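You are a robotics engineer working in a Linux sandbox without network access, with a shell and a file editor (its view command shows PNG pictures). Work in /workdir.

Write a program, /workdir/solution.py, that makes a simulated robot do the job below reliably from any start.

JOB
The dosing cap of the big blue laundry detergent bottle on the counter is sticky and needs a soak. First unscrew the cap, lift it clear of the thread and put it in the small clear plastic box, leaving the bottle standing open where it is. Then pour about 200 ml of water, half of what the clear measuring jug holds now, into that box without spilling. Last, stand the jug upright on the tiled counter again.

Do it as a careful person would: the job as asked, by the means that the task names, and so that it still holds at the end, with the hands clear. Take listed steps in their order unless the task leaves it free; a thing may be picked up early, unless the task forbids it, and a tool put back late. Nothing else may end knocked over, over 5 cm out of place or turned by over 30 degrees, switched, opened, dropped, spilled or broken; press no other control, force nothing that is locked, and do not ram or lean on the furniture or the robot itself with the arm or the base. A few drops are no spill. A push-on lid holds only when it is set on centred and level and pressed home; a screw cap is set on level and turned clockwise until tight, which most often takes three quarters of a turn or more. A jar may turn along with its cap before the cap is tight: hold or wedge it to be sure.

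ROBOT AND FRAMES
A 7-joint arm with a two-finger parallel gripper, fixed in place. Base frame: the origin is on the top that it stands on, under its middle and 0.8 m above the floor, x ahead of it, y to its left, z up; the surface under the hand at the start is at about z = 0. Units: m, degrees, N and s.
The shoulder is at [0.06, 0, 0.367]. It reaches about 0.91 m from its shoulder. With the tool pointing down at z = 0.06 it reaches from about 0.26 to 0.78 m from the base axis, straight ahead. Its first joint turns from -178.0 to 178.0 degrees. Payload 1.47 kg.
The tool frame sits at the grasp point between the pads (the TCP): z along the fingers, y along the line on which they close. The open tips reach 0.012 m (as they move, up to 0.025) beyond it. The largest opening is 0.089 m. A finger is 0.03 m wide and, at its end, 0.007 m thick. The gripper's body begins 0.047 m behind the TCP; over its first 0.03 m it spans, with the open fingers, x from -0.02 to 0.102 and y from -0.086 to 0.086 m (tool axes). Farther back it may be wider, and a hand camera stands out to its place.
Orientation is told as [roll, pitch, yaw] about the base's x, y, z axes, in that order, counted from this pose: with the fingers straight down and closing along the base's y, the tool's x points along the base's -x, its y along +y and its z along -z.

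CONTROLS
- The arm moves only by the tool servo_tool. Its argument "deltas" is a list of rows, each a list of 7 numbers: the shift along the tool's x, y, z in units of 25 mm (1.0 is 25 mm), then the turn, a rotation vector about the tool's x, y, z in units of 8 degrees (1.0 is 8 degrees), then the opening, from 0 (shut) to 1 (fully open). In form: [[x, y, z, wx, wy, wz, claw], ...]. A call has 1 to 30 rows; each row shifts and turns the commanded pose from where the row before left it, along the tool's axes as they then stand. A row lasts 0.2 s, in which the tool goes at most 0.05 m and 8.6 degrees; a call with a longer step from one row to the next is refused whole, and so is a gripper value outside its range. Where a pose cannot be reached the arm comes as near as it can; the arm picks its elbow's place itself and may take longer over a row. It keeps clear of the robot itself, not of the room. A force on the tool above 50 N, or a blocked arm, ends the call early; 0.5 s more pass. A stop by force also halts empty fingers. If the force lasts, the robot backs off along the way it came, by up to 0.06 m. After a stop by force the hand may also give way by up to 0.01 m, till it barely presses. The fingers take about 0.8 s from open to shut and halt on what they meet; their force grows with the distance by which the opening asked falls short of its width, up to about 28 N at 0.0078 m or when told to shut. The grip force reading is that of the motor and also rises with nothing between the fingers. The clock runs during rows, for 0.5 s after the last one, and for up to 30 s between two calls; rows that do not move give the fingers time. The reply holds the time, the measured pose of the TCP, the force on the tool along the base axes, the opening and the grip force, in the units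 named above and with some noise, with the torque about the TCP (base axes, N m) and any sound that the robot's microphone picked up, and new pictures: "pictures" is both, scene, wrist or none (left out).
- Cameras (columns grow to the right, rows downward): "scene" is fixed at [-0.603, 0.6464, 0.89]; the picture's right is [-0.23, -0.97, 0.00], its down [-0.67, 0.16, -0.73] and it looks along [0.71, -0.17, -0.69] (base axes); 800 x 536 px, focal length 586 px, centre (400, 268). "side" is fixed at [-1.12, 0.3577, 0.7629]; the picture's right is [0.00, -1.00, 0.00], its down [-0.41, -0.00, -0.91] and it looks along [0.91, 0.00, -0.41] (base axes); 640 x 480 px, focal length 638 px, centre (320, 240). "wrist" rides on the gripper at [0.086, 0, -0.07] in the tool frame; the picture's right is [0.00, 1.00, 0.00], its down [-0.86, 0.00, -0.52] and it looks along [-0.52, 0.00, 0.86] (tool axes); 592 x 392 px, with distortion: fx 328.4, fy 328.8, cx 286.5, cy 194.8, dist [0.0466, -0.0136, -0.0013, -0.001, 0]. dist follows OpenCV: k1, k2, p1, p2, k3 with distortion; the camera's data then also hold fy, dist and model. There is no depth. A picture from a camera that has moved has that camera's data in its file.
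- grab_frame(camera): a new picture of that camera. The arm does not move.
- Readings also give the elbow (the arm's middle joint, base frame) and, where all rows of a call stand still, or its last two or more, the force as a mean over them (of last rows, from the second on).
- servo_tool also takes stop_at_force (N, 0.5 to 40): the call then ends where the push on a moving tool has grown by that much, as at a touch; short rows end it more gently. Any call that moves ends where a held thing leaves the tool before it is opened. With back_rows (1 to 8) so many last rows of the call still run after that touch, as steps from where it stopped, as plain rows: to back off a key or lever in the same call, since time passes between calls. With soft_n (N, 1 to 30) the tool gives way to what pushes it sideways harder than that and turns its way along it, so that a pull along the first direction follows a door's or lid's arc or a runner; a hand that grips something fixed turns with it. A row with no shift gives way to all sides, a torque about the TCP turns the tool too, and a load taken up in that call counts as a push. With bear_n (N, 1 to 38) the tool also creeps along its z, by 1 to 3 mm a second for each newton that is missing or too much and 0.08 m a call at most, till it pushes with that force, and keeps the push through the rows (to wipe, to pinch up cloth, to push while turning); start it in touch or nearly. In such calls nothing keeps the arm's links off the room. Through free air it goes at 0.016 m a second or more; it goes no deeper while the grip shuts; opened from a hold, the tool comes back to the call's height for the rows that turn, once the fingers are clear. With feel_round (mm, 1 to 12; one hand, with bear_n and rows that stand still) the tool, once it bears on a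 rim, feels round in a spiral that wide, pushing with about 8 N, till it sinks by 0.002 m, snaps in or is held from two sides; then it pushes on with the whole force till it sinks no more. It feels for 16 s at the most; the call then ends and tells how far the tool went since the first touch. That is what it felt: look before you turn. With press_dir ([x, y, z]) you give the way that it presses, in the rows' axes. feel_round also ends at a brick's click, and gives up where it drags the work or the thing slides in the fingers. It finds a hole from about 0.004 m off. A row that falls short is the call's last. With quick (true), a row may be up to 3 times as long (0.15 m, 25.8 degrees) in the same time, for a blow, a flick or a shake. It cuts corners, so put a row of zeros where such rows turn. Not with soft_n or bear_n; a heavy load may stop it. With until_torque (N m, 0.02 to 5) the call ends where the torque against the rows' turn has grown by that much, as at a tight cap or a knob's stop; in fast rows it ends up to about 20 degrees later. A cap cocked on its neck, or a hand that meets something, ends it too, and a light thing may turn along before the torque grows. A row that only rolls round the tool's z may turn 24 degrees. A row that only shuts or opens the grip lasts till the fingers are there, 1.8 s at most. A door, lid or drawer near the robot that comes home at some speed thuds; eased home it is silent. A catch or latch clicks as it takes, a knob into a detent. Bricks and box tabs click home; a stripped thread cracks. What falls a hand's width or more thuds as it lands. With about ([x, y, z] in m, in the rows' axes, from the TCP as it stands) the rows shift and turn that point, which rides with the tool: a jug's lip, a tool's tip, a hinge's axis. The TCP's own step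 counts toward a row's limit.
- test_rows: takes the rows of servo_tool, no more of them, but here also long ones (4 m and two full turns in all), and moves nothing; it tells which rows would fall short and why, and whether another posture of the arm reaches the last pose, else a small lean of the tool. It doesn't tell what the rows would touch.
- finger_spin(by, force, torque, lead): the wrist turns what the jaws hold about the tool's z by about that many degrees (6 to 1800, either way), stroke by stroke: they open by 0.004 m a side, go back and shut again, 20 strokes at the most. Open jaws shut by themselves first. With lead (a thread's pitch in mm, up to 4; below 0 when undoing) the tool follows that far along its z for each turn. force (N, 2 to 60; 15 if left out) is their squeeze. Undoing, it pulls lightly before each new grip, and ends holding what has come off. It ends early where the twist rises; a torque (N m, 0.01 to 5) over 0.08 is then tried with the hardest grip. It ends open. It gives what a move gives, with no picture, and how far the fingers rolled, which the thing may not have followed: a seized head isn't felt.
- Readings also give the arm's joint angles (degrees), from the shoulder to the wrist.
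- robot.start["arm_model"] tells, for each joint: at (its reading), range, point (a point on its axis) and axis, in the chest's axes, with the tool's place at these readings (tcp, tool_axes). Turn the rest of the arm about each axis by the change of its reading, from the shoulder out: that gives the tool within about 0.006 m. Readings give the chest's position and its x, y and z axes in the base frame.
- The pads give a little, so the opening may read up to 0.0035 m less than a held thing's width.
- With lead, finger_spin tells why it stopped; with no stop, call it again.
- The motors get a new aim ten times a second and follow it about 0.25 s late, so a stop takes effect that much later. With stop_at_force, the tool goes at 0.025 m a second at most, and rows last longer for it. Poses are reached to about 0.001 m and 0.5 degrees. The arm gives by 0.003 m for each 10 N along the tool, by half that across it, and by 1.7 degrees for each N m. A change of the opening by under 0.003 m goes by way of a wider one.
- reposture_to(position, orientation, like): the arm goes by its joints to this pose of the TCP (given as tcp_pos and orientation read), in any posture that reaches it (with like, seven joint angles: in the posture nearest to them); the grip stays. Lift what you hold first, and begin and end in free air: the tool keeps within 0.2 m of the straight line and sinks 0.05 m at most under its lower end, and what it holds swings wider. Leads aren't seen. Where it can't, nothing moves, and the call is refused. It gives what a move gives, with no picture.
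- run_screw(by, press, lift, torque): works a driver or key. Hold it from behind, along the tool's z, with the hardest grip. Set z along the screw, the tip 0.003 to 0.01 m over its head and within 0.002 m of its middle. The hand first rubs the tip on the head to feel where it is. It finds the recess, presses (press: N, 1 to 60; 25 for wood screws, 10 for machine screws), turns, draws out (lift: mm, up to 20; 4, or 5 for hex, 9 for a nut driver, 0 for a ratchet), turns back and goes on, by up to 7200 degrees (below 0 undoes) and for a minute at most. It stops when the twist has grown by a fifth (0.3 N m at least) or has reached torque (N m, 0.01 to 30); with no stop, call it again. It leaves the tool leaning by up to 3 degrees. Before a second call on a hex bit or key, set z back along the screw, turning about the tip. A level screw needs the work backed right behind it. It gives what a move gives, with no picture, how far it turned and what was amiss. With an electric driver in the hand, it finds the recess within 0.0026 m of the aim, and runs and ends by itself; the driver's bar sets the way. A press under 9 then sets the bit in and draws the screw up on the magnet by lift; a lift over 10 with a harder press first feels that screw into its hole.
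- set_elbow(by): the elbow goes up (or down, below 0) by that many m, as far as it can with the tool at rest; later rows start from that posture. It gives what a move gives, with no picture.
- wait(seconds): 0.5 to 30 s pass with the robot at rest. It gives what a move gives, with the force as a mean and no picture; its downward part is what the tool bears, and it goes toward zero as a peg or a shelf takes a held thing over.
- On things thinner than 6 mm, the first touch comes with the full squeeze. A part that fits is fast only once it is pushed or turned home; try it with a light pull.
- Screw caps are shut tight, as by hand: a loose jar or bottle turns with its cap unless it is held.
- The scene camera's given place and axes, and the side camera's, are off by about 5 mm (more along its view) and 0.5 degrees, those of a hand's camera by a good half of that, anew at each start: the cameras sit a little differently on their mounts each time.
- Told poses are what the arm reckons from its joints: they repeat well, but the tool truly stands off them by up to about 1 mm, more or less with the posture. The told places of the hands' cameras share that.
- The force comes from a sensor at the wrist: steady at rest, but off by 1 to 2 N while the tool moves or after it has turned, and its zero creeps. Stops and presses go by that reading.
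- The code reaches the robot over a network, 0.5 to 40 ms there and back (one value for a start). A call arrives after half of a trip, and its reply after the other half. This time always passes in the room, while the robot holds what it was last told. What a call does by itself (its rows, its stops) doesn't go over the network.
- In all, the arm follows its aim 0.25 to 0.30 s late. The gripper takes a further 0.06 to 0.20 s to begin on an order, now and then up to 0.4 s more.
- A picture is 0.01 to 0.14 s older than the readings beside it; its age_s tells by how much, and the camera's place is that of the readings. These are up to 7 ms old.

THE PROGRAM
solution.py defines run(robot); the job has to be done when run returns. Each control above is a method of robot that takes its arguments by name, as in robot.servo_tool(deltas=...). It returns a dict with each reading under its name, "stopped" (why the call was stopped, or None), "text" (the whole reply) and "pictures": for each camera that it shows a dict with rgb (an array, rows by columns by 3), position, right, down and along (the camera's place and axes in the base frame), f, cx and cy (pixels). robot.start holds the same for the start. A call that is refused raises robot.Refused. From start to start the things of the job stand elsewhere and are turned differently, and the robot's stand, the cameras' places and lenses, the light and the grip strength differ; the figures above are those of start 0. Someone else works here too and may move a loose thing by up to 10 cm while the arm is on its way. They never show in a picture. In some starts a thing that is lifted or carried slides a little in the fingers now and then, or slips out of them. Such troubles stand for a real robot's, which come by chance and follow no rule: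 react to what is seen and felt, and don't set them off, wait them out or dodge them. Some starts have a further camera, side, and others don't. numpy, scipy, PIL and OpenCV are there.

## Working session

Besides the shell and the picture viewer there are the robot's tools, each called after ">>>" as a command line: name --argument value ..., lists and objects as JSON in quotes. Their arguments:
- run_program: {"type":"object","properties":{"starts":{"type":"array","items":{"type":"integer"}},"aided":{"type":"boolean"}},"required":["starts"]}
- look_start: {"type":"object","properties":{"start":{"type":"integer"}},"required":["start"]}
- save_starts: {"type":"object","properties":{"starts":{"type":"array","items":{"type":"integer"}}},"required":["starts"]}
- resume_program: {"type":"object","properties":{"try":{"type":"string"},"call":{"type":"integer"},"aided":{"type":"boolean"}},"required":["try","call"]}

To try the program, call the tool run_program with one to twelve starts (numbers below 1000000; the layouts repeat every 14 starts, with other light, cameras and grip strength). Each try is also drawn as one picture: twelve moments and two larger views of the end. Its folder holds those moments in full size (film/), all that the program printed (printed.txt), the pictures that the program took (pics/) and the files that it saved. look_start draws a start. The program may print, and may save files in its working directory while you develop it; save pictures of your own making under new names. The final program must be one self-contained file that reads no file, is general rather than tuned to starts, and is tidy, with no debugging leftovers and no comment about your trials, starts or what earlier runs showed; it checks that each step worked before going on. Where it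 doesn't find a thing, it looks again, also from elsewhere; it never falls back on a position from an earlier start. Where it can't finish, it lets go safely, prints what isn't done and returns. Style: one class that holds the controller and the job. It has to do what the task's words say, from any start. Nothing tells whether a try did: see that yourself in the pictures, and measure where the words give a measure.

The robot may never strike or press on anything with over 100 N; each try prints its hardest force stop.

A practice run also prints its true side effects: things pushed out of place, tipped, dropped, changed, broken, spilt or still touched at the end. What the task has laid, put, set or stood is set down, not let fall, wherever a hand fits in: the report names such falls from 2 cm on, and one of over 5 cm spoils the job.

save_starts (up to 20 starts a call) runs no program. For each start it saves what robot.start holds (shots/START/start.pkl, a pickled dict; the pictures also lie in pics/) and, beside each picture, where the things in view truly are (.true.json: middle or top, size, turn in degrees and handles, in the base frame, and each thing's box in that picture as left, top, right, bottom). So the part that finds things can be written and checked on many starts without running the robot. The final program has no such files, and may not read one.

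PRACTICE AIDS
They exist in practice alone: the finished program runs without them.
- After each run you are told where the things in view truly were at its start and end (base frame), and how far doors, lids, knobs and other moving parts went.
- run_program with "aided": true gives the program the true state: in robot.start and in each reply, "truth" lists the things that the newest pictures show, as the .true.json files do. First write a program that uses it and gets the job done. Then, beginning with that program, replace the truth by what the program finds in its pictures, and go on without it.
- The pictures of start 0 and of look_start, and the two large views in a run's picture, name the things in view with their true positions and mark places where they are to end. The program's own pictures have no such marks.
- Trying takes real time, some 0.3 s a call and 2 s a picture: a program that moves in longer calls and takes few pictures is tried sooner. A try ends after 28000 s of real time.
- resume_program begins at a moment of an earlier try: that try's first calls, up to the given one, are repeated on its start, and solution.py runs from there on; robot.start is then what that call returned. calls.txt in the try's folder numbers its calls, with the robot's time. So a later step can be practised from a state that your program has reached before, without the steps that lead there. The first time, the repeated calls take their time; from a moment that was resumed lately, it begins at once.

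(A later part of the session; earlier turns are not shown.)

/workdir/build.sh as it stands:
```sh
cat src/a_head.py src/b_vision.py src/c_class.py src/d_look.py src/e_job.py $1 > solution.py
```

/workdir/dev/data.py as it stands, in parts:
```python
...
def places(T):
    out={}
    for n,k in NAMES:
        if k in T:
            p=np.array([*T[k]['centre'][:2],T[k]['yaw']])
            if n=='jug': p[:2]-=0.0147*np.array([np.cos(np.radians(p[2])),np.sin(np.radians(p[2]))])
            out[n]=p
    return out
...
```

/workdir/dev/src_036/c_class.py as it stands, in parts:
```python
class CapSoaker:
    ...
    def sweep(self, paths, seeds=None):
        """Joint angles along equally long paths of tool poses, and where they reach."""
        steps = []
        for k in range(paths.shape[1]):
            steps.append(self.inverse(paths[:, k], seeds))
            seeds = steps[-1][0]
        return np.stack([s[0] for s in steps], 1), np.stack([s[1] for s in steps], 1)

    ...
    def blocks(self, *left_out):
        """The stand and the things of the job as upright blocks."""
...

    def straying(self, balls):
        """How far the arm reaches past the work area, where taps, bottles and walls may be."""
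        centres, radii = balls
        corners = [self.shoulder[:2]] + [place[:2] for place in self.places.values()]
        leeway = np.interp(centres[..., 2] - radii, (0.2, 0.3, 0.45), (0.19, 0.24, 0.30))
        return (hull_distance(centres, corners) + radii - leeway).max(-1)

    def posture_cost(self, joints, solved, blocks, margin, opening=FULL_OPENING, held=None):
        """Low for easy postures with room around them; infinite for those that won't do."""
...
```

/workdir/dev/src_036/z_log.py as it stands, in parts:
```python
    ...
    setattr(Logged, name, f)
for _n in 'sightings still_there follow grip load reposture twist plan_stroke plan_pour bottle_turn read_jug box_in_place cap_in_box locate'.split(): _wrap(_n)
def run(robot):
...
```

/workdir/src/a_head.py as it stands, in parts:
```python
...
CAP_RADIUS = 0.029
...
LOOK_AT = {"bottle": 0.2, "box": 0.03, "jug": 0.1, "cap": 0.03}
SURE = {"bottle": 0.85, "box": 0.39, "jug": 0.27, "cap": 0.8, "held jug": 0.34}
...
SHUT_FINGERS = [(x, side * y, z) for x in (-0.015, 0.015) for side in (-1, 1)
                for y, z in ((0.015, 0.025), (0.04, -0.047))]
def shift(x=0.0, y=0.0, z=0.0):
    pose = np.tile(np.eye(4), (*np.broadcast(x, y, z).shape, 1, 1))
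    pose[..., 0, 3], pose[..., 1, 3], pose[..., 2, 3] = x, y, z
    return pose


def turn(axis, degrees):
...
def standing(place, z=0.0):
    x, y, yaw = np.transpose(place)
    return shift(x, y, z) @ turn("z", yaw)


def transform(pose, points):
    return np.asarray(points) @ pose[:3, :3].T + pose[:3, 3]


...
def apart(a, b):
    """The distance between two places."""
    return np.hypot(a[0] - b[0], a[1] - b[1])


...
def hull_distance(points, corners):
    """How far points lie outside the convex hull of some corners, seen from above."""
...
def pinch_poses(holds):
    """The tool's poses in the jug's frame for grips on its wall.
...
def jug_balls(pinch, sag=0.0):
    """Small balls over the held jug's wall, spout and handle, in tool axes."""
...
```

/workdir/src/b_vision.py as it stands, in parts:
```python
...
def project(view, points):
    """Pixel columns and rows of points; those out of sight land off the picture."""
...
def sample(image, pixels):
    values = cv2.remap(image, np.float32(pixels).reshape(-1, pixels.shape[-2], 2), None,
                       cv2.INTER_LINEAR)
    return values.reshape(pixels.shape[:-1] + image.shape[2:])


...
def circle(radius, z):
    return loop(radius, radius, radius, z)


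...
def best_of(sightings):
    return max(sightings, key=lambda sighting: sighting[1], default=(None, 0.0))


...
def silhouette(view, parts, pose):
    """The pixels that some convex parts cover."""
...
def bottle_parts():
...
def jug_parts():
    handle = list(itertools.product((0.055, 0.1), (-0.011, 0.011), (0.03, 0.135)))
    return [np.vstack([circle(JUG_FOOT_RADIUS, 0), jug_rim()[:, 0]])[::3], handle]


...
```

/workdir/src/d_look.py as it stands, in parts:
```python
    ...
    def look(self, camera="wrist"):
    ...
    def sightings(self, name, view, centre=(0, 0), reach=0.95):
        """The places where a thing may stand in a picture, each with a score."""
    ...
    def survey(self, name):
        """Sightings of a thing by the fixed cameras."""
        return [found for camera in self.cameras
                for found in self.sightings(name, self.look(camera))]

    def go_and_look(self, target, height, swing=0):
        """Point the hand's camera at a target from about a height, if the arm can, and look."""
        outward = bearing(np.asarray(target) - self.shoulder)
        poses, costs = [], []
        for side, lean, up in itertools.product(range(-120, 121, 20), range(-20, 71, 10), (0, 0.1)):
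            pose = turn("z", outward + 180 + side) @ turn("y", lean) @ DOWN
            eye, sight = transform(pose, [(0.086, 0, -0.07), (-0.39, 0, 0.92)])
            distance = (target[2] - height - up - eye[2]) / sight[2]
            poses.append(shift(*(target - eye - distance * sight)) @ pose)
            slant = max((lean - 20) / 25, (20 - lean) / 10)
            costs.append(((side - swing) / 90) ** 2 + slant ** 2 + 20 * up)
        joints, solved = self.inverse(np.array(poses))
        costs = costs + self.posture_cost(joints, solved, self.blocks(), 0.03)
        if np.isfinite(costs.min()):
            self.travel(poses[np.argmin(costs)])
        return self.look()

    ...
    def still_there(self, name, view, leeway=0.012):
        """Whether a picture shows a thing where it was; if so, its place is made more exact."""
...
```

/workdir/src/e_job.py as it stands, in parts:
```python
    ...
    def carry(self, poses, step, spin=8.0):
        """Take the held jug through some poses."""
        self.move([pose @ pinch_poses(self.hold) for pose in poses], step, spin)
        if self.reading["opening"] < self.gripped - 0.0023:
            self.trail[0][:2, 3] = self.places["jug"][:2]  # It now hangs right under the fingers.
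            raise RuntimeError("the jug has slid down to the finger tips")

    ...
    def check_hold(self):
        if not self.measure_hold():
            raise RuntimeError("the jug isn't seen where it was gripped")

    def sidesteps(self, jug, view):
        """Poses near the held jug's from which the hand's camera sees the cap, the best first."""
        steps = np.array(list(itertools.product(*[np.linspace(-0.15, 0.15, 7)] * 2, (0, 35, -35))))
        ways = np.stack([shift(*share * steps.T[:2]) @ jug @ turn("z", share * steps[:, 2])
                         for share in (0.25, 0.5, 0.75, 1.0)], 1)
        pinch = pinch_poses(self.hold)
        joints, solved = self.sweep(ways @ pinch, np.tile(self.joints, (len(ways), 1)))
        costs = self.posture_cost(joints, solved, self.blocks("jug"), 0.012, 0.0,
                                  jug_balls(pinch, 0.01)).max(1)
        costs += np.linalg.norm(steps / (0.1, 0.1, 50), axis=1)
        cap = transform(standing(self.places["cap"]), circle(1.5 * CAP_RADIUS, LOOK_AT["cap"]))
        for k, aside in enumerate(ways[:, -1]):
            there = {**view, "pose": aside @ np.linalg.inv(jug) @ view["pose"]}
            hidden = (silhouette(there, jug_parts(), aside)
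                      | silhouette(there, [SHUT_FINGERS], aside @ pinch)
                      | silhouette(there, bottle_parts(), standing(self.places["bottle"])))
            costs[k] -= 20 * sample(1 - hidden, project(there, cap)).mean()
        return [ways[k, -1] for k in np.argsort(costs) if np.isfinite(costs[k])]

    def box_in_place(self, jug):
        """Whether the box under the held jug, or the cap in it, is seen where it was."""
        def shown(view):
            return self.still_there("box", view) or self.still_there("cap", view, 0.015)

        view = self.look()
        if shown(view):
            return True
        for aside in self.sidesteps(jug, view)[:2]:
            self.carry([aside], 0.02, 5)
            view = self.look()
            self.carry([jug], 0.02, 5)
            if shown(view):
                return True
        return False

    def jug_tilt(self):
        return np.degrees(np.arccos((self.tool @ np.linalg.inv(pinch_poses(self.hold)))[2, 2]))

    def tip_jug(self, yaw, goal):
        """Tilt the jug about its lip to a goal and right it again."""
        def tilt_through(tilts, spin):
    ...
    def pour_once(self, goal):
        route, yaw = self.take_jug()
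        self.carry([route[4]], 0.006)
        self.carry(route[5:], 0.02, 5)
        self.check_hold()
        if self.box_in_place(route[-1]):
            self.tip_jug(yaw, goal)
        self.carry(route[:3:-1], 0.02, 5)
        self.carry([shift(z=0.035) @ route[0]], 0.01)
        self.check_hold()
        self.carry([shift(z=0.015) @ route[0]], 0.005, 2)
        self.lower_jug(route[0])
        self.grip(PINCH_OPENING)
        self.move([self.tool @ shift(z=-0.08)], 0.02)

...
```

View /workdir/dev/ss.png

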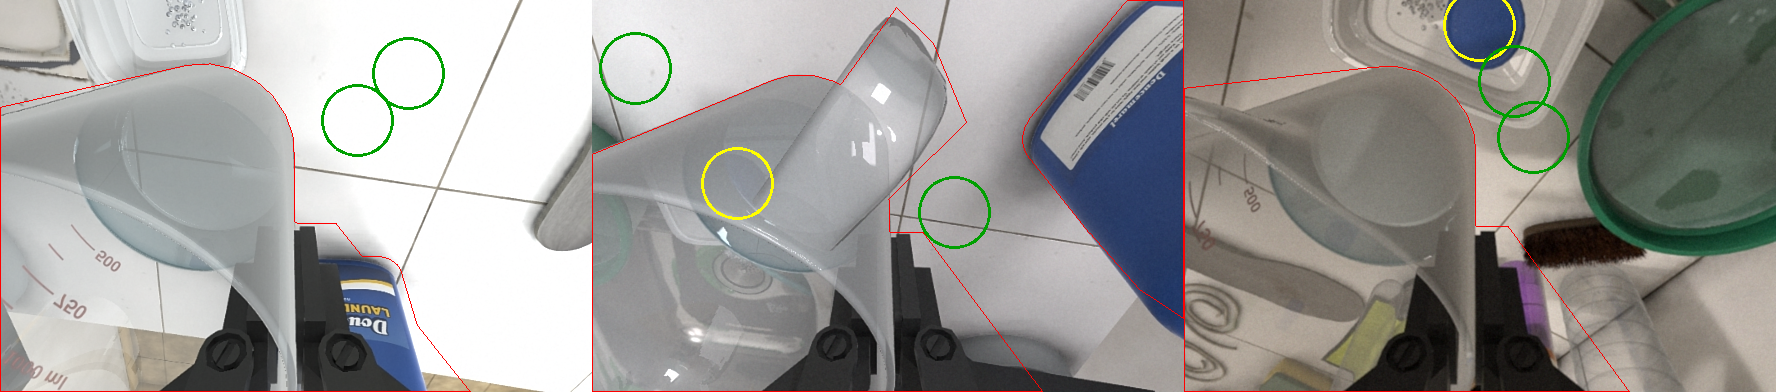

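```bash
cd /workdir; python3 - <<'E'
def sub(f,a,b):
    s=open(f).read(); assert s.count(a)==1,(f,a,s.count(a)); open(f,'w').write(s.replace(a,b))
sub('src/d_look.py','''            slant = max((lean - 20) / 25, (20 - lean) / 10)
            costs.append(((side - swing) / 90) ** 2 + slant ** 2 + 20 * up)''',
'''            slant = ((lean - 20) / 25) ** 2 + 2 * (lean < 10)
            costs.append(((side - swing) / 90) ** 2 + slant + 20 * up)''')
s=open('src/e_job.py').read()
a=s.index('    def sidesteps(self'); b=s.index('    def jug_tilt(self):')
s=s[:a]+'''    def sidesteps(self, jug, view):
        """Poses for the held jug, the best first, in which the hand's camera may see the cap."""
        steps = np.array(list(itertools.product(*[np.linspace(-0.15, 0.15, 7)] * 2,
                                                range(-50, 51, 25))))
        outside = self.outside_work_area(jug[:2, 3] + steps[:, :2])
        steps = steps[outside < self.outside_work_area(jug[:2, 3]) + 0.01]
        ways = np.stack([shift(*share * steps.T[:2]) @ jug @ turn("z", share * steps[:, 2])
                         for share in (0.25, 0.5, 0.75, 1.0)], 1)
        pinch = pinch_poses(self.hold)
        joints, solved = self.sweep(ways @ pinch, np.tile(self.joints, (len(ways), 1)))
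        costs = self.posture_cost(joints, solved, self.blocks("jug"), 0.012, 0.0,
                                  jug_balls(pinch, 0.01)).max(1)
        costs += np.linalg.norm(steps / (0.1, 0.1, 50), axis=1)
        cap = transform(standing(self.places["cap"]), circle(1.3 * CAP_RADIUS, LOOK_AT["cap"]))
        for k, aside in enumerate(ways[:, -1]):
            there = {**view, "pose": aside @ np.linalg.inv(jug) @ view["pose"]}
            hidden = (silhouette(there, jug_parts(), aside)
                      | silhouette(there, [SHUT_FINGERS], aside @ pinch)
                      | silhouette(there, bottle_parts(), standing(self.places["bottle"])))
            costs[k] -= 10 * sample(1 - hidden, project(there, cap)).mean()
        return [ways[k, -1] for k in np.argsort(costs) if np.isfinite(costs[k])]

    def views_past_jug(self, jug):
        """Pictures of the box from the hand: first from here, then with the jug moved aside."""
        view = self.look()
        yield view
        for aside in self.sidesteps(jug, view)[:2]:
            self.carry([aside], 0.02, 5)
            view = self.look()
            self.carry([jug], 0.02, 5)
            yield view

    def box_in_place(self, jug):
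        """Whether the box under the held jug, or the cap in it, is seen where it was."""
        for view in self.views_past_jug(jug):
            if self.still_there("box", view):
                return True
            place, score = best_of(self.sightings("cap", view))
            if score > SURE["cap"]:
                return apart(place, self.places["cap"]) < 0.015
        place, score = best_of(self.survey("cap"))
        return score > 0.9 * SURE["cap"] and apart(place, self.places["cap"]) < 0.035

'''+s[b:]
open('src/e_job.py','w').write(s)
sub('src/e_job.py','''        self.check_hold()
        if self.box_in_place(route[-1]):
            self.tip_jug''','''        self.check_hold()
        if self.box_in_place(route[-1]):
            self.tip_jug''')
sub('src/e_job.py','''            self.carry([jug], 0.02, 5)
            yield view''','''            self.carry([jug], 0.02, 5)
            self.check_hold()
            yield view''')
sub('src/c_class.py','''    def straying(self, balls):
        """How far the arm reaches past the work area, where taps, bottles and walls may be."""
        centres, radii = balls
        corners = [self.shoulder[:2]] + [place[:2] for place in self.places.values()]
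''','''    def outside_work_area(self, points):
        corners = [self.shoulder[:2]] + [place[:2] for place in self.places.values()]
        return hull_distance(points, corners)

    def straying(self, balls):
        """How far the arm reaches past the work area, where taps, bottles and walls may be."""
        centres, radii = balls
''')
sub('src/c_class.py','(hull_distance(centres, corners) + radii','(self.outside_work_area(centres) + radii')
E
sh build.sh; python3 dev/t_side.py; grep -n -B6 -A1 "^box_in_place" runs/033_start318/log.txt | cut -c1-260; grep -n "^plan_pour" runs/033_start318/log.txt | cut -c1-200
```

```text
look poses that change
1 jug 0.46 [(0, [0.24, -0.32, 0.46], [-60, -21, 0, 116, 0, 85, 0]), (30, [0.27, -0.17, 0.46], [-16, -30, 0, 125, -25, 102, 122])]
3 bottle 0.46 [(0, [0.3, 0.17, 0.46], [35, -35, 0, 126, 0, 89, 0]), (30, [0.2, 0.2, 0.46], [81, -36, 0, 129, -25, 105, 124])]
4 jug 0.46 [(0, [0.31, 0.32, 0.46], [52, -15, 0, 111, 0, 84, 0]), (10, [0.26, 0.26, 0.46], [52, -36, 0, 130, 0, 76, 0])]
4 jug 0.28 [(0, [0.26, 0.26, 0.28], [52, -26, 0, 150, 0, 56, 0]), (10, [0.25, 0.23, 0.28], [46, -39, 0, 160, 9, 52, -51])]
4 jug 0.24 [(0, [0.25, 0.24, 0.24], [52, -25, 0, 157, 0, 49, 0]), (30, [0.29, 0.19, 0.24], [20, -18, 0, 152, 32, 62, -131])]
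5 jug 0.46 [(0, [0.11, -0.34, 0.46], [-82, -26, 0, 120, 0, 86, 0]), (40, [0.22, -0.14, 0.46], [-6, -35, 0, 130, -29, 113, 132])]
6 bottle 0.46 [(0, [0.0, -0.27, 0.46], [-102, -38, 0, 128, 0, 90, 0]), (30, [0.09, -0.25, 0.46], [-63, -27, 0, 122, -20, 108, 137])]
7 jug 0.46 [(0, [0.34, 0.17, 0.46], [31, -30, 0, 123, 0, 87, 0]), (30, [0.19, 0.19, 0.46], [81, -36, 0, 129, -23, 107, 128])]
8 bottle 0.46 [(0, [0.36, 0.17, 0.46], [30, -25, 0, 119, 0, 86, 0]), (10, [0.32, 0.15, 0.46], [30, -43, 0, 134, 0, 79, 0])]
9 bottle 0.46 [(0, [0.43, 0.07, 0.46], [10, -19, 0, 114, 0, 85, 0]), (10, [0.39, 0.06, 0.46], [10, -37, 0, 130, 0, 77, 0])]
10 jug 0.46 [(0, [0.27, 0.21, 0.46], [44, -35, 0, 126, 0, 89, 0]), (30, [0.28, 0.08, 0.46], [1, -29, 0, 123, 18, 110, -141])]
11 jug 0.46 [(0, [0.27, -0.33, 0.46], [-58, -16, 0, 112, 0, 84, 0]), (30, [0.29, -0.19, 0.46], [-17, -26, 0, 123, -26, 99, 120])]
sidesteps
runs/024_start13/ 13 100 0.39s [([-0.05, 0.0], 50, [86.0, 37.0]), ([-0.1, 0.0], 25, [78.0, 43.0])]
runs/028_start306/ 12 82 0.28s [([0.0, 0.05], 25, [198.0, 54.0]), ([-0.1, 0.05], 25, [315.0, 93.0])]
runs/028_start307/ 13 83 0.31s [([-0.05, -0.05], 25, [51.0, 47.0]), ([0.0, 0.0], 50, [80.0, 65.0])]
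runs/033_start312/ 4 106 0.28s [([0.0, -0.1], 50, [220.0, 56.0]), ([0.05, -0.05], 25, [262.0, 89.0])]
runs/033_start313/ 5 98 0.26s [([0.0, 0.0], 25, [325.0, 64.0]), ([-0.05, 0.0], 0, [350.0, 65.0])]
runs/033_start314/ 6 86 0.26s [([-0.05, 0.0], 0, [220.0, 162.0]), ([-0.05, 0.05], 0, [202.0, 106.0])]
runs/033_start315/ 7 89 0.27s [([0.0, 0.0], 0, [300.0, 62.0]), ([0.0, 0.0], 25, [328.0, 102.0])]
runs/033_start316/ 8 41 0.25s [([0.0, -0.05], 0, [234.0, 160.0]), ([0.0, 0.0], 0, [286.0, 144.0])]
runs/033_start317/ 9 67 0.30s [([0.0, 0.0], 0, [279.0, 71.0]), ([0.0, 0.0], -25, [218.0, 65.0])]
runs/033_start318/ 10 0 0.40s []
runs/033_start319/ 11 103 0.33s [([0.0, 0.0], 0, [331.0, 119.0]), ([0.0, 0.0], 25, [358.0, 166.0])]
runs/033_start320/ 12 88 0.26s [([-0.1, 0.05], 25, [308.0, 63.0]), ([-0.1, 0.0], 50, [378.0, 64.0])]
runs/033_start321/ 13 89 0.31s [([-0.05, -0.05], 25, [66.0, 53.0]), ([-0.1, -0.05], 0, [74.0, 71.0])]
runs/033_start322/ 0 100 0.39s [([0.0, 0.0], 0, [231.0, 56.0]), ([0.0, -0.05], 0, [175.0, 55.0])]
runs/033_start323/ 1 112 0.30s [([0.0, 0.0], 0, [277.0, 82.0]), ([0.0, 0.0], 25, [337.0, 70.0])]
131-follow (T(0.523 0.228 0.232)) 0.020 5 -> True | 183.6 0.5225 0.2276 0.2311 o -4.4 24.9 115.4 F -2.7 0.7 -15.5 M -0.78 -0.5 0.08 op 0.0072 28.1 q -76 -56 99 116 37 55 72 
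132-look 27 wrist | 183.6 0.5225 0.2276 0.2311 o -4.4 24.9 115.4 F -2.7 0.7 -15.5 M -0.78 -0.5 0.08 op 0.0072 28.1 q -76 -56 99 116 37 55 72 
133-PINCH 0.498 (73.123 112.832 24.703 -0.123 -0.503 -91.788) tilt 0.656 | 183.6 0.5225 0.2276 0.2311 o -4.4 24.9 115.4 F -2.7 0.7 -15.5 M -0.78 -0.5 0.08 op 0.0072 28.1 q -76 -56 99 116 37 55 72 
134-look 28 wrist | 183.6 0.5225 0.2276 0.2311 o -4.4 24.9 115.4 F -2.7 0.7 -15.5 M -0.78 -0.5 0.08 op 0.0072 28.1 q -76 -56 99 116 37 55 72 
135-sightings box view (0.661 0.171 57.300) 0.110 -> (((0.658 0.175 56.400) 0.278) ((0.691 0.153 57.000) 0.210) ((0.628 0.194 56.700) 0.170) ((0.660 0.152 75.300) 0.126)) | 183.6 0.5225 0.2276 0.2311 o -4.4 24.9 115.4 F -2.7 0.7 -15.5 M -0.78 -0.5 0.08 op 0.00
136-still_there box view -> True | 183.6 0.5225 0.2276 0.2311 o -4.4 24.9 115.4 F -2.7 0.7 -15.5 M -0.78 -0.5 0.08 op 0.0072 28.1 q -76 -56 99 116 37 55 72 
137:box_in_place -> True | 183.6 0.5225 0.2276 0.2311 o -4.4 24.9 115.4 F -2.7 0.7 -15.5 M -0.78 -0.5 0.08 op 0.0072 28.1 q -76 -56 99 116 37 55 72 
138-follow (T(0.526 0.225 0.189)) 0.010 3 -> True | 189.4 0.5262 0.2247 0.1882 o 10.2 -15.0 116.0 F -1.6 2.4 -15.7 M -0.46 0.25 0.01 op 0.0072 27.4 q -112 -45 119 100 51 80 52 
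118:plan_pour (view) -> ((72 0.113 25 0 0 -90) (T(0.574 0.249 0.110)) 135) | 135.8 0.2612 0.0974 0.2403 o -0.3 29.8 -36.5 F 1.0 -0.1 2.9 M -0.11 -0.04 0.05 op 0.0885 0.0 q 2 -25 4 156 22 73 -149 
```

```bash
cd /workdir; sed -i 's/self.sweep(ways @ pinch, np.tile(self.joints, (len(ways), 1)))/self.sweep(ways @ pinch)/' src/e_job.py; sh build.sh; python3 dev/t_side.py | sed -n '/sidesteps/,$p' | cut -c1-150; sed -i "s/box_in_place cap_in_box/box_in_place sidesteps cap_in_box/" src/z_log.py; sh build.sh src/z_log.py; python3 -c "import solution"; cat dev/summ.py | head -40; cat src/z_fake.py
```

```text
sidesteps
runs/024_start13/ 13 100 0.27s [([-0.05, 0.0], 50, [86.0, 37.0]), ([-0.1, 0.0], 25, [78.0, 43.0])]
runs/028_start306/ 12 82 0.18s [([0.0, 0.05], 25, [198.0, 54.0]), ([-0.1, 0.05], 25, [315.0, 93.0])]
runs/028_start307/ 13 83 0.26s [([-0.05, -0.05], 25, [51.0, 47.0]), ([0.0, 0.0], 50, [80.0, 65.0])]
runs/033_start312/ 4 106 0.17s [([0.0, -0.1], 50, [220.0, 56.0]), ([0.05, -0.05], 25, [262.0, 89.0])]
runs/033_start313/ 5 98 0.16s [([0.0, 0.0], 25, [325.0, 64.0]), ([-0.05, 0.0], 0, [350.0, 65.0])]
runs/033_start314/ 6 86 0.24s [([-0.05, 0.0], 0, [220.0, 162.0]), ([-0.05, 0.05], 0, [202.0, 106.0])]
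runs/033_start315/ 7 89 0.24s [([0.0, 0.0], 0, [300.0, 62.0]), ([0.0, 0.0], 25, [328.0, 102.0])]
runs/033_start316/ 8 41 0.23s [([0.0, -0.05], 0, [234.0, 160.0]), ([0.0, 0.0], 0, [286.0, 144.0])]
runs/033_start317/ 9 67 0.25s [([0.0, 0.0], 0, [279.0, 71.0]), ([0.0, 0.0], -25, [218.0, 65.0])]
runs/033_start318/ 10 138 0.33s [([0.0, 0.0], 0, [180.0, 60.0]), ([0.0, 0.0], 25, [248.0, 49.0])]
runs/033_start319/ 11 103 0.29s [([0.0, 0.0], 0, [331.0, 119.0]), ([0.0, 0.0], 25, [358.0, 166.0])]
runs/033_start320/ 12 88 0.23s [([-0.1, 0.05], 25, [308.0, 63.0]), ([-0.1, 0.0], 50, [378.0, 64.0])]
runs/033_start321/ 13 89 0.27s [([-0.05, -0.05], 25, [66.0, 53.0]), ([-0.1, -0.05], 0, [74.0, 71.0])]
runs/033_start322/ 0 100 0.31s [([0.0, 0.0], 0, [231.0, 56.0]), ([0.0, -0.05], 0, [175.0, 55.0])]
runs/033_start323/ 1 112 0.27s [([0.0, 0.0], 0, [277.0, 82.0]), ([0.0, 0.0], 25, [337.0, 70.0])]
import sys,re
for d in sys.argv[1:]:
    print('==',d); hand=[];pour=[]
    for l in open(d+'/log.txt'):
        w=l.split()
        if not w: continue
        if w[0] in('gripped','pressed','6','30','eased') and '|' in l:
            m=re.search(r'\| \S+ (\S+ \S+ \S+) o (.*) F (.*) M (.*) op.* q( -?\d+){7}(.*)',l); print('  ',w[0],m[1].split()[2],'F',m[3],'Mz',m[4].split()[2],m[6][:30],end=';')
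            if w[0]=='eased': print()
        elif w[0]=='in': hand.append(w[2]+re.sub(r'[\s.]+',' ',l[l.index('['):]))
        elif 'poured' in w[:2]: pour.append(l.split('|')[0].split()[-1])
        elif w[0] in('MOVED','plans'): print('  ',l.split('|')[0],l.split('|')[1].split()[0])
        elif w[0] in('REFUSED','FAILED'): print('  ',l.strip())
    print('  ',*hand); print('   poured',*pour)

# pretend that the cap slips out
class Fake(Logged):
    calls = 0
    def follow(self, poses, *a, **k):
        if self.held == 'cap':
            self.calls += 1
            if self.calls == self.when[0]:
                end = blend(self.aim, poses[-1], self.when[1])
                Logged.follow(self, [end])
                self.robot.servo_tool(deltas=[[0, 0, 0, 0, 0, 0, .8]]); self.note(self.robot.servo_tool(deltas=[[0, 0, 0, 0, 0, 0, 0]]))
                self.log('DROP'); print('drop at', self.reading['tcp_pos'])
                return False
        return Logged.follow(self, poses, *a, **k)
    def go_by_joints(self, leg):
        if self.held == 'cap' and self.calls < self.when[0]: return self.move(list(self.forward(leg)[0]))
        return Logged.go_by_joints(self, leg)
    carries = 0
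    def carry(self, poses, *a):
        self.carries += 1
        if self.carries == self.fail_at:
            print('fault at carry', self.carries); raise RuntimeError('made-up fault')
        return Logged.carry(self, poses, *a)
def run(robot):
    rng = np.random.default_rng(int(robot.start['pictures']['scene']['rgb'].sum()))
    a = Fake(robot); a.file = open('log.txt', 'w'); a.when = [(2, .6), (3, .9), (2, .5), (2, .8), (3, .5)][rng.integers(5)]
    a.fail_at = rng.integers(2, 10); a.run()
```

>>> run_program --starts '[402,404,405,312,313,314,315,321]'

```text
start 402: the program ran to its end; ended at 412 s after 172 calls; force stops 0; side effects: jug tipped; spilled 176 ml or g; spilled 6 ml, which were soaked up; jug was dropped, not set down; something was spilt; picture: runs/037_start402/film.png
truly, at the start (base frame, m): laundry detergent middle [0.581, 0.513, 0.142], turned 39.0 degrees; lid middle [0.581, 0.513, 0.267], turned 39.0 degrees; clear plastic box middle [0.66, 0.169, 0.03], turned -123.0 degrees; measuring jug middle [0.217, 0.141, 0.073], turned 6.0 degrees; tiled counter top [0.382, -0.028, 0.0], turned -135.0 degrees; right insole heel middle [0.256, 0.0, 0.003], turned to 0.0 degrees (shut -75.0, open 75.0); shoelace middle [0.207, -0.123, 0.002]; right insole middle [0.334, -0.072, 0.005], turned -43.0 degrees; shoelace middle [0.104, -0.224, 0.002]; right insole toe middle [0.408, -0.135, 0.002], turned to -0.0 degrees (shut -75.0, open 75.0); sponge middle [0.272, -0.293, 0.016]; dial middle [0.191, -0.332, 0.048], turned to 0.0 degrees (shut 0.0, open 355.0); kitchen timer middle [0.191, -0.332, 0.017], turned -145.0 degrees; yellow-green cloth middle [0.444, -0.243, 0.007], its own corners [[0.466, -0.126, 0.001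], [0.324, -0.253, 0.001], [0.424, -0.358, 0.001], [0.563, -0.225, 0.005]], 70% lying open; tile cleaner bottle trigger middle [0.312, -0.391, 0.225], turned to -0.0 degrees (shut 0.0, open 20.0)
truly, at the end (base frame, m): laundry detergent middle [0.579, 0.512, 0.142], turned 48.0 degrees; lid middle [0.676, 0.159, 0.028], turned 5.0 degrees; clear plastic box middle [0.66, 0.169, 0.03], turned -123.0 degrees; measuring jug middle [0.527, -0.069, 0.065], turned 31.0 degrees; tiled counter top [0.382, -0.028, 0.0], turned -135.0 degrees; spray switch middle [0.945, 0.31, 0.325], turned to -0.0 degrees (shut 0.0, open 22.0); spray head middle [0.956, 0.293, 0.305], turned to 0.0 degrees (shut -25.0, open 30.0); tap gooseneck middle [1.033, 0.232, 0.404], turned to 0.0 degrees (shut -20.0, open 15.0); tap spout middle [1.107, 0.173, 0.303], turned to 0.0 degrees (shut -70.0, open 70.0); tap lever middle [1.084, 0.151, 0.212], turned to 0.0 degrees (shut 0.0, open 90.0)
truly, parts that move: right insole heel turns from -75 (shut) to 75 (open) degrees: 0 at the start, 0 to 0 on the way, 0 at the end; right insole toe turns from -75 (shut) to 75 (open) degrees: -0 at the start, -0 to -0 on the way, -0 at the end; dial turns from 0 (shut) to 355 (open) degrees: 0 at the start, 0 to 0 on the way, 0 at the end; tile cleaner bottle trigger turns from 0 (shut) to 20 (open) degrees: -0 at the start, -0 to -0 on the way, -0 at the end; spray head turns from -25 (shut) to 30 (open) degrees: 0 at the start, 0 to 0 on the way, 0 at the end; tap gooseneck turns from -20 (shut) to 15 (open) degrees: 0 at the start, 0 to 0 on the way, 0 at the end; tap lever turns from 0 (shut) to 90 (open) degrees: 0 at the start, 0 to 0 on the way, 0 at the end; tap spout turns from -70 (shut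) to 70 (open) degrees: 0 at the start, 0 to 0 on the way, 0 at the end
Looking again: the jug has slid down to the finger tips.
Stopped: the jug was not found. Not done: stand the jug on the counter, draw the hand back.

start 404: the program ran to its end; ended at 262 s after 128 calls; force stops 0; side effects: spilled 7 ml or g; something was spilt; picture: runs/037_start404/film.png
truly, at the start (base frame, m): laundry detergent middle [0.497, 0.038, 0.142], turned -171.0 degrees; lid middle [0.497, 0.038, 0.267], turned -171.0 degrees; clear plastic box middle [0.313, 0.347, 0.03], turned 12.0 degrees; measuring jug middle [0.461, 0.173, 0.073], turned 1.0 degrees; tiled counter top [0.65, 0.29, 0.0], turned 0.0 degrees
truly, at the end (base frame, m): laundry detergent middle [0.5, 0.039, 0.142], turned -160.0 degrees; lid middle [0.306, 0.366, 0.028], turned 166.0 degrees; clear plastic box middle [0.314, 0.347, 0.03], turned 12.0 degrees; measuring jug middle [0.512, 0.241, 0.073], turned 6.0 degrees; tiled counter top [0.65, 0.29, 0.0], turned 0.0 degrees; bottle cap middle [0.524, 0.554, 0.229], turned -50.0 degrees; bottle cap middle [0.483, 0.642, 0.319], turned -35.0 degrees; clear lid middle [0.309, 0.346, 0.002], turned 12.0 degrees
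truly, parts that move: spray head turns from -25 (shut) to 30 (open) degrees: 0 at the start, 0 to 0 on the way, 0 at the end; tap gooseneck turns from -20 (shut) to 15 (open) degrees: 0 at the start, 0 to 0 on the way, 0 at the end; right insole heel turns from -75 (shut) to 75 (open) degrees: 0 at the start, 0 to 0 on the way, 0 at the end; tap spout turns from -70 (shut) to 70 (open) degrees: 0 at the start, 0 to 0 on the way, 0 at the end; tap lever turns from 0 (shut) to 90 (open) degrees: 0 at the start, 0 to 0 on the way, 0 at the end; right insole toe turns from -75 (shut) to 75 (open) degrees: -0 at the start, -0 to -0 on the way, -0 at the end
Looking again: a move ended early (stopped in row 17: the held thing left the tool; the commanded pose is now the measured one).
Done: the cap soaks in about 211 ml and the jug stands again.

start 405: the program ran to its end; ended at 216 s after 104 calls; force stops 0; side effects: none; picture: runs/037_start405/film.png
truly, at the start (base frame, m): laundry detergent middle [0.439, 0.032, 0.142], turned -21.0 degrees; lid middle [0.439, 0.032, 0.267], turned -21.0 degrees; clear plastic box middle [0.313, 0.347, 0.03], turned 12.0 degrees; measuring jug middle [0.723, 0.04, 0.073], turned -21.0 degrees; tiled counter top [0.65, 0.29, 0.0], turned 0.0 degrees
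truly, at the end (base frame, m): laundry detergent middle [0.441, 0.034, 0.142], turned -16.0 degrees; lid middle [0.308, 0.363, 0.028], turned -36.0 degrees; clear plastic box middle [0.314, 0.347, 0.03], turned 12.0 degrees; measuring jug middle [0.725, 0.038, 0.073], turned -22.0 degrees; tiled counter top [0.65, 0.29, 0.0], turned 0.0 degrees; right insole heel middle [0.719, 0.181, 0.003], turned to 0.0 degrees (shut -75.0, open 75.0)
truly, parts that move: spray head turns from -25 (shut) to 30 (open) degrees: 0 at the start, 0 to 0 on the way, 0 at the end; tap gooseneck turns from -20 (shut) to 15 (open) degrees: 0 at the start, 0 to 0 on the way, 0 at the end; right insole heel turns from -75 (shut) to 75 (open) degrees: 0 at the start, 0 to 0 on the way, 0 at the end; tap spout turns from -70 (shut) to 70 (open) degrees: 0 at the start, 0 to 0 on the way, 0 at the end; tap lever turns from 0 (shut) to 90 (open) degrees: 0 at the start, 0 to 0 on the way, 0 at the end; right insole toe turns from -75 (shut) to 75 (open) degrees: -0 at the start, -0 to -0 on the way, -0 at the end
Done: the cap soaks in about 194 ml and the jug stands again.

start 312: the program ran to its end; ended at 218 s after 103 calls; force stops 0; side effects: none; picture: runs/037_start312/film.png
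truly, at the start (base frame, m): laundry detergent middle [0.363, 0.414, 0.142], turned -22.0 degrees; lid middle [0.363, 0.414, 0.267], turned -22.0 degrees; clear plastic box middle [0.66, 0.169, 0.03], turned -123.0 degrees; measuring jug middle [0.24, 0.227, 0.073], turned -117.0 degrees; tiled counter top [0.382, -0.028, 0.0], turned -135.0 degrees
truly, at the end (base frame, m): laundry detergent middle [0.365, 0.415, 0.142], turned -18.0 degrees; lid middle [0.676, 0.158, 0.028], turned -43.0 degrees; clear plastic box middle [0.66, 0.169, 0.03], turned -123.0 degrees; measuring jug middle [0.242, 0.225, 0.073], turned -114.0 degrees; tiled counter top [0.382, -0.028, 0.0], turned -135.0 degrees; right insole heel middle [0.256, 0.0, 0.003], turned to 0.0 degrees (shut -75.0, open 75.0)
truly, parts that move: right insole toe turns from -75 (shut) to 75 (open) degrees: -0 at the start, -0 to -0 on the way, -0 at the end; right insole heel turns from -75 (shut) to 75 (open) degrees: 0 at the start, 0 to 0 on the way, 0 at the end
Done: the cap soaks in about 201 ml and the jug stands again.

start 313: the program ran to its end; ended at 288 s after 121 calls; force stops 0; side effects: none; picture: runs/037_start313/film.png
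truly, at the start (base frame, m): laundry detergent middle [0.133, 0.345, 0.142], turned 59.0 degrees; lid middle [0.133, 0.345, 0.267], turned 59.0 degrees; clear plastic box middle [0.347, 0.186, 0.03], turned -78.0 degrees; measuring jug middle [0.089, -0.228, 0.073], turned 108.0 degrees; tiled counter top [0.29, -0.15, 0.0], turned -90.0 degrees; spray head middle [0.469, 0.483, 0.305], turned to 0.0 degrees (shut -25.0, open 30.0); tap gooseneck middle [0.567, 0.494, 0.404], turned to 0.0 degrees (shut -20.0, open 15.0); bottle cap middle [0.642, 0.017, 0.319], turned -125.0 degrees; bottle cap middle [0.554, -0.024, 0.229], turned -140.0 degrees; tap spout middle [0.66, 0.505, 0.303], turned to 0.0 degrees (shut -70.0, open 70.0); tap lever middle [0.66, 0.473, 0.212], turned to 0.0 degrees (shut 0.0, open 90.0); green basin middle [0.551, 0.225, 0.04], turned -90.0 degrees; big water bottle middle [0.642, 0.017, 0.162], turned -125.0 degrees; shoe soap bottle middle [0.554, -0.024, 0.117], turned -140.0 degrees; clear lid middle [0.346, 0.191, 0.003], turned -78.0 degrees; horsehair brush middle [0.564, 0.073, 0.019], turned -137.0 degrees
truly, at the end (base frame, m): laundry detergent middle [0.137, 0.343, 0.142], turned 66.0 degrees; lid middle [0.364, 0.196, 0.028], turned 62.0 degrees; clear plastic box middle [0.348, 0.187, 0.03], turned -78.0 degrees; measuring jug middle [0.091, -0.23, 0.073], turned 109.0 degrees; tiled counter top [0.29, -0.15, 0.0], turned -90.0 degrees; right insole heel middle [0.181, -0.219, 0.003], turned to 0.0 degrees (shut -75.0, open 75.0); shoelace middle [0.233, -0.341, 0.002]
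truly, parts that move: spray head turns from -25 (shut) to 30 (open) degrees: 0 at the start, 0 to 0 on the way, 0 at the end; tap gooseneck turns from -20 (shut) to 15 (open) degrees: 0 at the start, 0 to 0 on the way, 0 at the end; tap spout turns from -70 (shut) to 70 (open) degrees: 0 at the start, 0 to 0 on the way, 0 at the end; tap lever turns from 0 (shut) to 90 (open) degrees: 0 at the start, 0 to 0 on the way, 0 at the end; right insole toe turns from -75 (shut) to 75 (open) degrees: -0 at the start, -0 to -0 on the way, -0 at the end; tile cleaner bottle trigger turns from 0 (shut) to 20 (open) degrees: -0 at the start, -0 to -0 on the way, -0 at the end; right insole heel turns from -75 (shut) to 75 (open) degrees: 0 at the start, 0 to 0 on the way, 0 at the end; dial turns from 0 (shut) to 355 (open) degrees: 0 at the start, 0 to 0 on the way, 0 at the end
Done: the cap soaks in about 205 ml and the jug stands again.

start 314: the program ran to its end; ended at 226 s after 106 calls; force stops 0; side effects: none; picture: runs/037_start314/film.png
truly, at the start (base frame, m): laundry detergent middle [0.012, -0.219, 0.142], turned 144.0 degrees; lid middle [0.012, -0.219, 0.267], turned 144.0 degrees; clear plastic box middle [0.347, -0.314, 0.03], turned -78.0 degrees; measuring jug middle [0.036, -0.62, 0.073], turned 32.0 degrees; tiled counter top [0.29, -0.65, 0.0], turned -90.0 degrees
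truly, at the end (base frame, m): laundry detergent middle [0.012, -0.22, 0.142], turned 150.0 degrees; lid middle [0.364, -0.312, 0.028], turned 147.0 degrees; clear plastic box middle [0.347, -0.314, 0.03], turned -78.0 degrees; measuring jug middle [0.036, -0.621, 0.073], turned 32.0 degrees; tiled counter top [0.29, -0.65, 0.0], turned -90.0 degrees; right insole heel middle [0.181, -0.719, 0.003], turned to 0.0 degrees (shut -75.0, open 75.0)
truly, parts that move: spray head turns from -25 (shut) to 30 (open) degrees: 0 at the start, 0 to 0 on the way, 0 at the end; tap gooseneck turns from -20 (shut) to 15 (open) degrees: 0 at the start, 0 to 0 on the way, 0 at the end; tap spout turns from -70 (shut) to 70 (open) degrees: 0 at the start, 0 to 0 on the way, 0 at the end; tap lever turns from 0 (shut) to 90 (open) degrees: 0 at the start, 0 to 0 on the way, 0 at the end; right insole toe turns from -75 (shut) to 75 (open) degrees: -0 at the start, -0 to -0 on the way, -0 at the end; right insole heel turns from -75 (shut) to 75 (open) degrees: 0 at the start, 0 to 0 on the way, 0 at the end
Done: the cap soaks in about 186 ml and the jug stands again.

start 315: the program ran to its end; ended at 239 s after 110 calls; force stops 0; side effects: none; picture: runs/037_start315/film.png
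truly, at the start (base frame, m): laundry detergent middle [-0.002, 0.526, 0.142], turned 64.0 degrees; lid middle [-0.002, 0.526, 0.267], turned 64.0 degrees; clear plastic box middle [0.347, 0.286, 0.03], turned -78.0 degrees; measuring jug middle [0.269, 0.113, 0.073], turned -11.0 degrees; tiled counter top [0.29, -0.05, 0.0], turned -90.0 degrees
truly, at the end (base frame, m): laundry detergent middle [-0.001, 0.527, 0.142], turned 68.0 degrees; lid middle [0.368, 0.289, 0.028], turned -130.0 degrees; clear plastic box middle [0.348, 0.287, 0.03], turned -78.0 degrees; measuring jug middle [0.271, 0.115, 0.073], turned -8.0 degrees; tiled counter top [0.29, -0.05, 0.0], turned -90.0 degrees; bottle cap middle [0.554, 0.076, 0.229], turned -140.0 degrees; clear lid middle [0.346, 0.291, 0.002], turned -78.0 degrees; bottle cap middle [0.642, 0.117, 0.319], turned -125.0 degrees
truly, parts that move: spray head turns from -25 (shut) to 30 (open) degrees: 0 at the start, 0 to 0 on the way, 0 at the end; tap gooseneck turns from -20 (shut) to 15 (open) degrees: 0 at the start, 0 to 0 on the way, 0 at the end; tap spout turns from -70 (shut) to 70 (open) degrees: 0 at the start, 0 to 0 on the way, 0 at the end; tap lever turns from 0 (shut) to 90 (open) degrees: 0 at the start, 0 to 0 on the way, 0 at the end; right insole toe turns from -75 (shut) to 75 (open) degrees: -0 at the start, -0 to -0 on the way, -0 at the end; right insole heel turns from -75 (shut) to 75 (open) degrees: 0 at the start, 0 to 0 on the way, 0 at the end
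Done: the cap soaks in about 203 ml and the jug stands again.

start 321: the program ran to its end; ended at 224 s after 105 calls; force stops 0; side effects: none; picture: runs/037_start321/film.png
truly, at the start (base frame, m): laundry detergent middle [0.439, 0.032, 0.142], turned -21.0 degrees; lid middle [0.439, 0.032, 0.267], turned -21.0 degrees; clear plastic box middle [0.313, 0.347, 0.03], turned 12.0 degrees; measuring jug middle [0.723, 0.04, 0.073], turned -21.0 degrees; tiled counter top [0.65, 0.29, 0.0], turned 0.0 degrees
truly, at the end (base frame, m): laundry detergent middle [0.44, 0.032, 0.142], turned -19.0 degrees; lid middle [0.308, 0.367, 0.028], turned -37.0 degrees; clear plastic box middle [0.314, 0.347, 0.03], turned 12.0 degrees; measuring jug middle [0.724, 0.038, 0.073], turned -20.0 degrees; tiled counter top [0.65, 0.29, 0.0], turned 0.0 degrees; right insole heel middle [0.719, 0.181, 0.003], turned to 0.0 degrees (shut -75.0, open 75.0)
truly, parts that move: spray head turns from -25 (shut) to 30 (open) degrees: 0 at the start, 0 to 0 on the way, 0 at the end; tap gooseneck turns from -20 (shut) to 15 (open) degrees: 0 at the start, 0 to 0 on the way, 0 at the end; right insole heel turns from -75 (shut) to 75 (open) degrees: 0 at the start, 0 to 0 on the way, 0 at the end; tap spout turns from -70 (shut) to 70 (open) degrees: 0 at the start, 0 to 0 on the way, 0 at the end; tap lever turns from 0 (shut) to 90 (open) degrees: 0 at the start, 0 to 0 on the way, 0 at the end; right insole toe turns from -75 (shut) to 75 (open) degrees: -0 at the start, -0 to -0 on the way, -0 at the end
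Done: the cap soaks in about 198 ml and the jug stands again.
```

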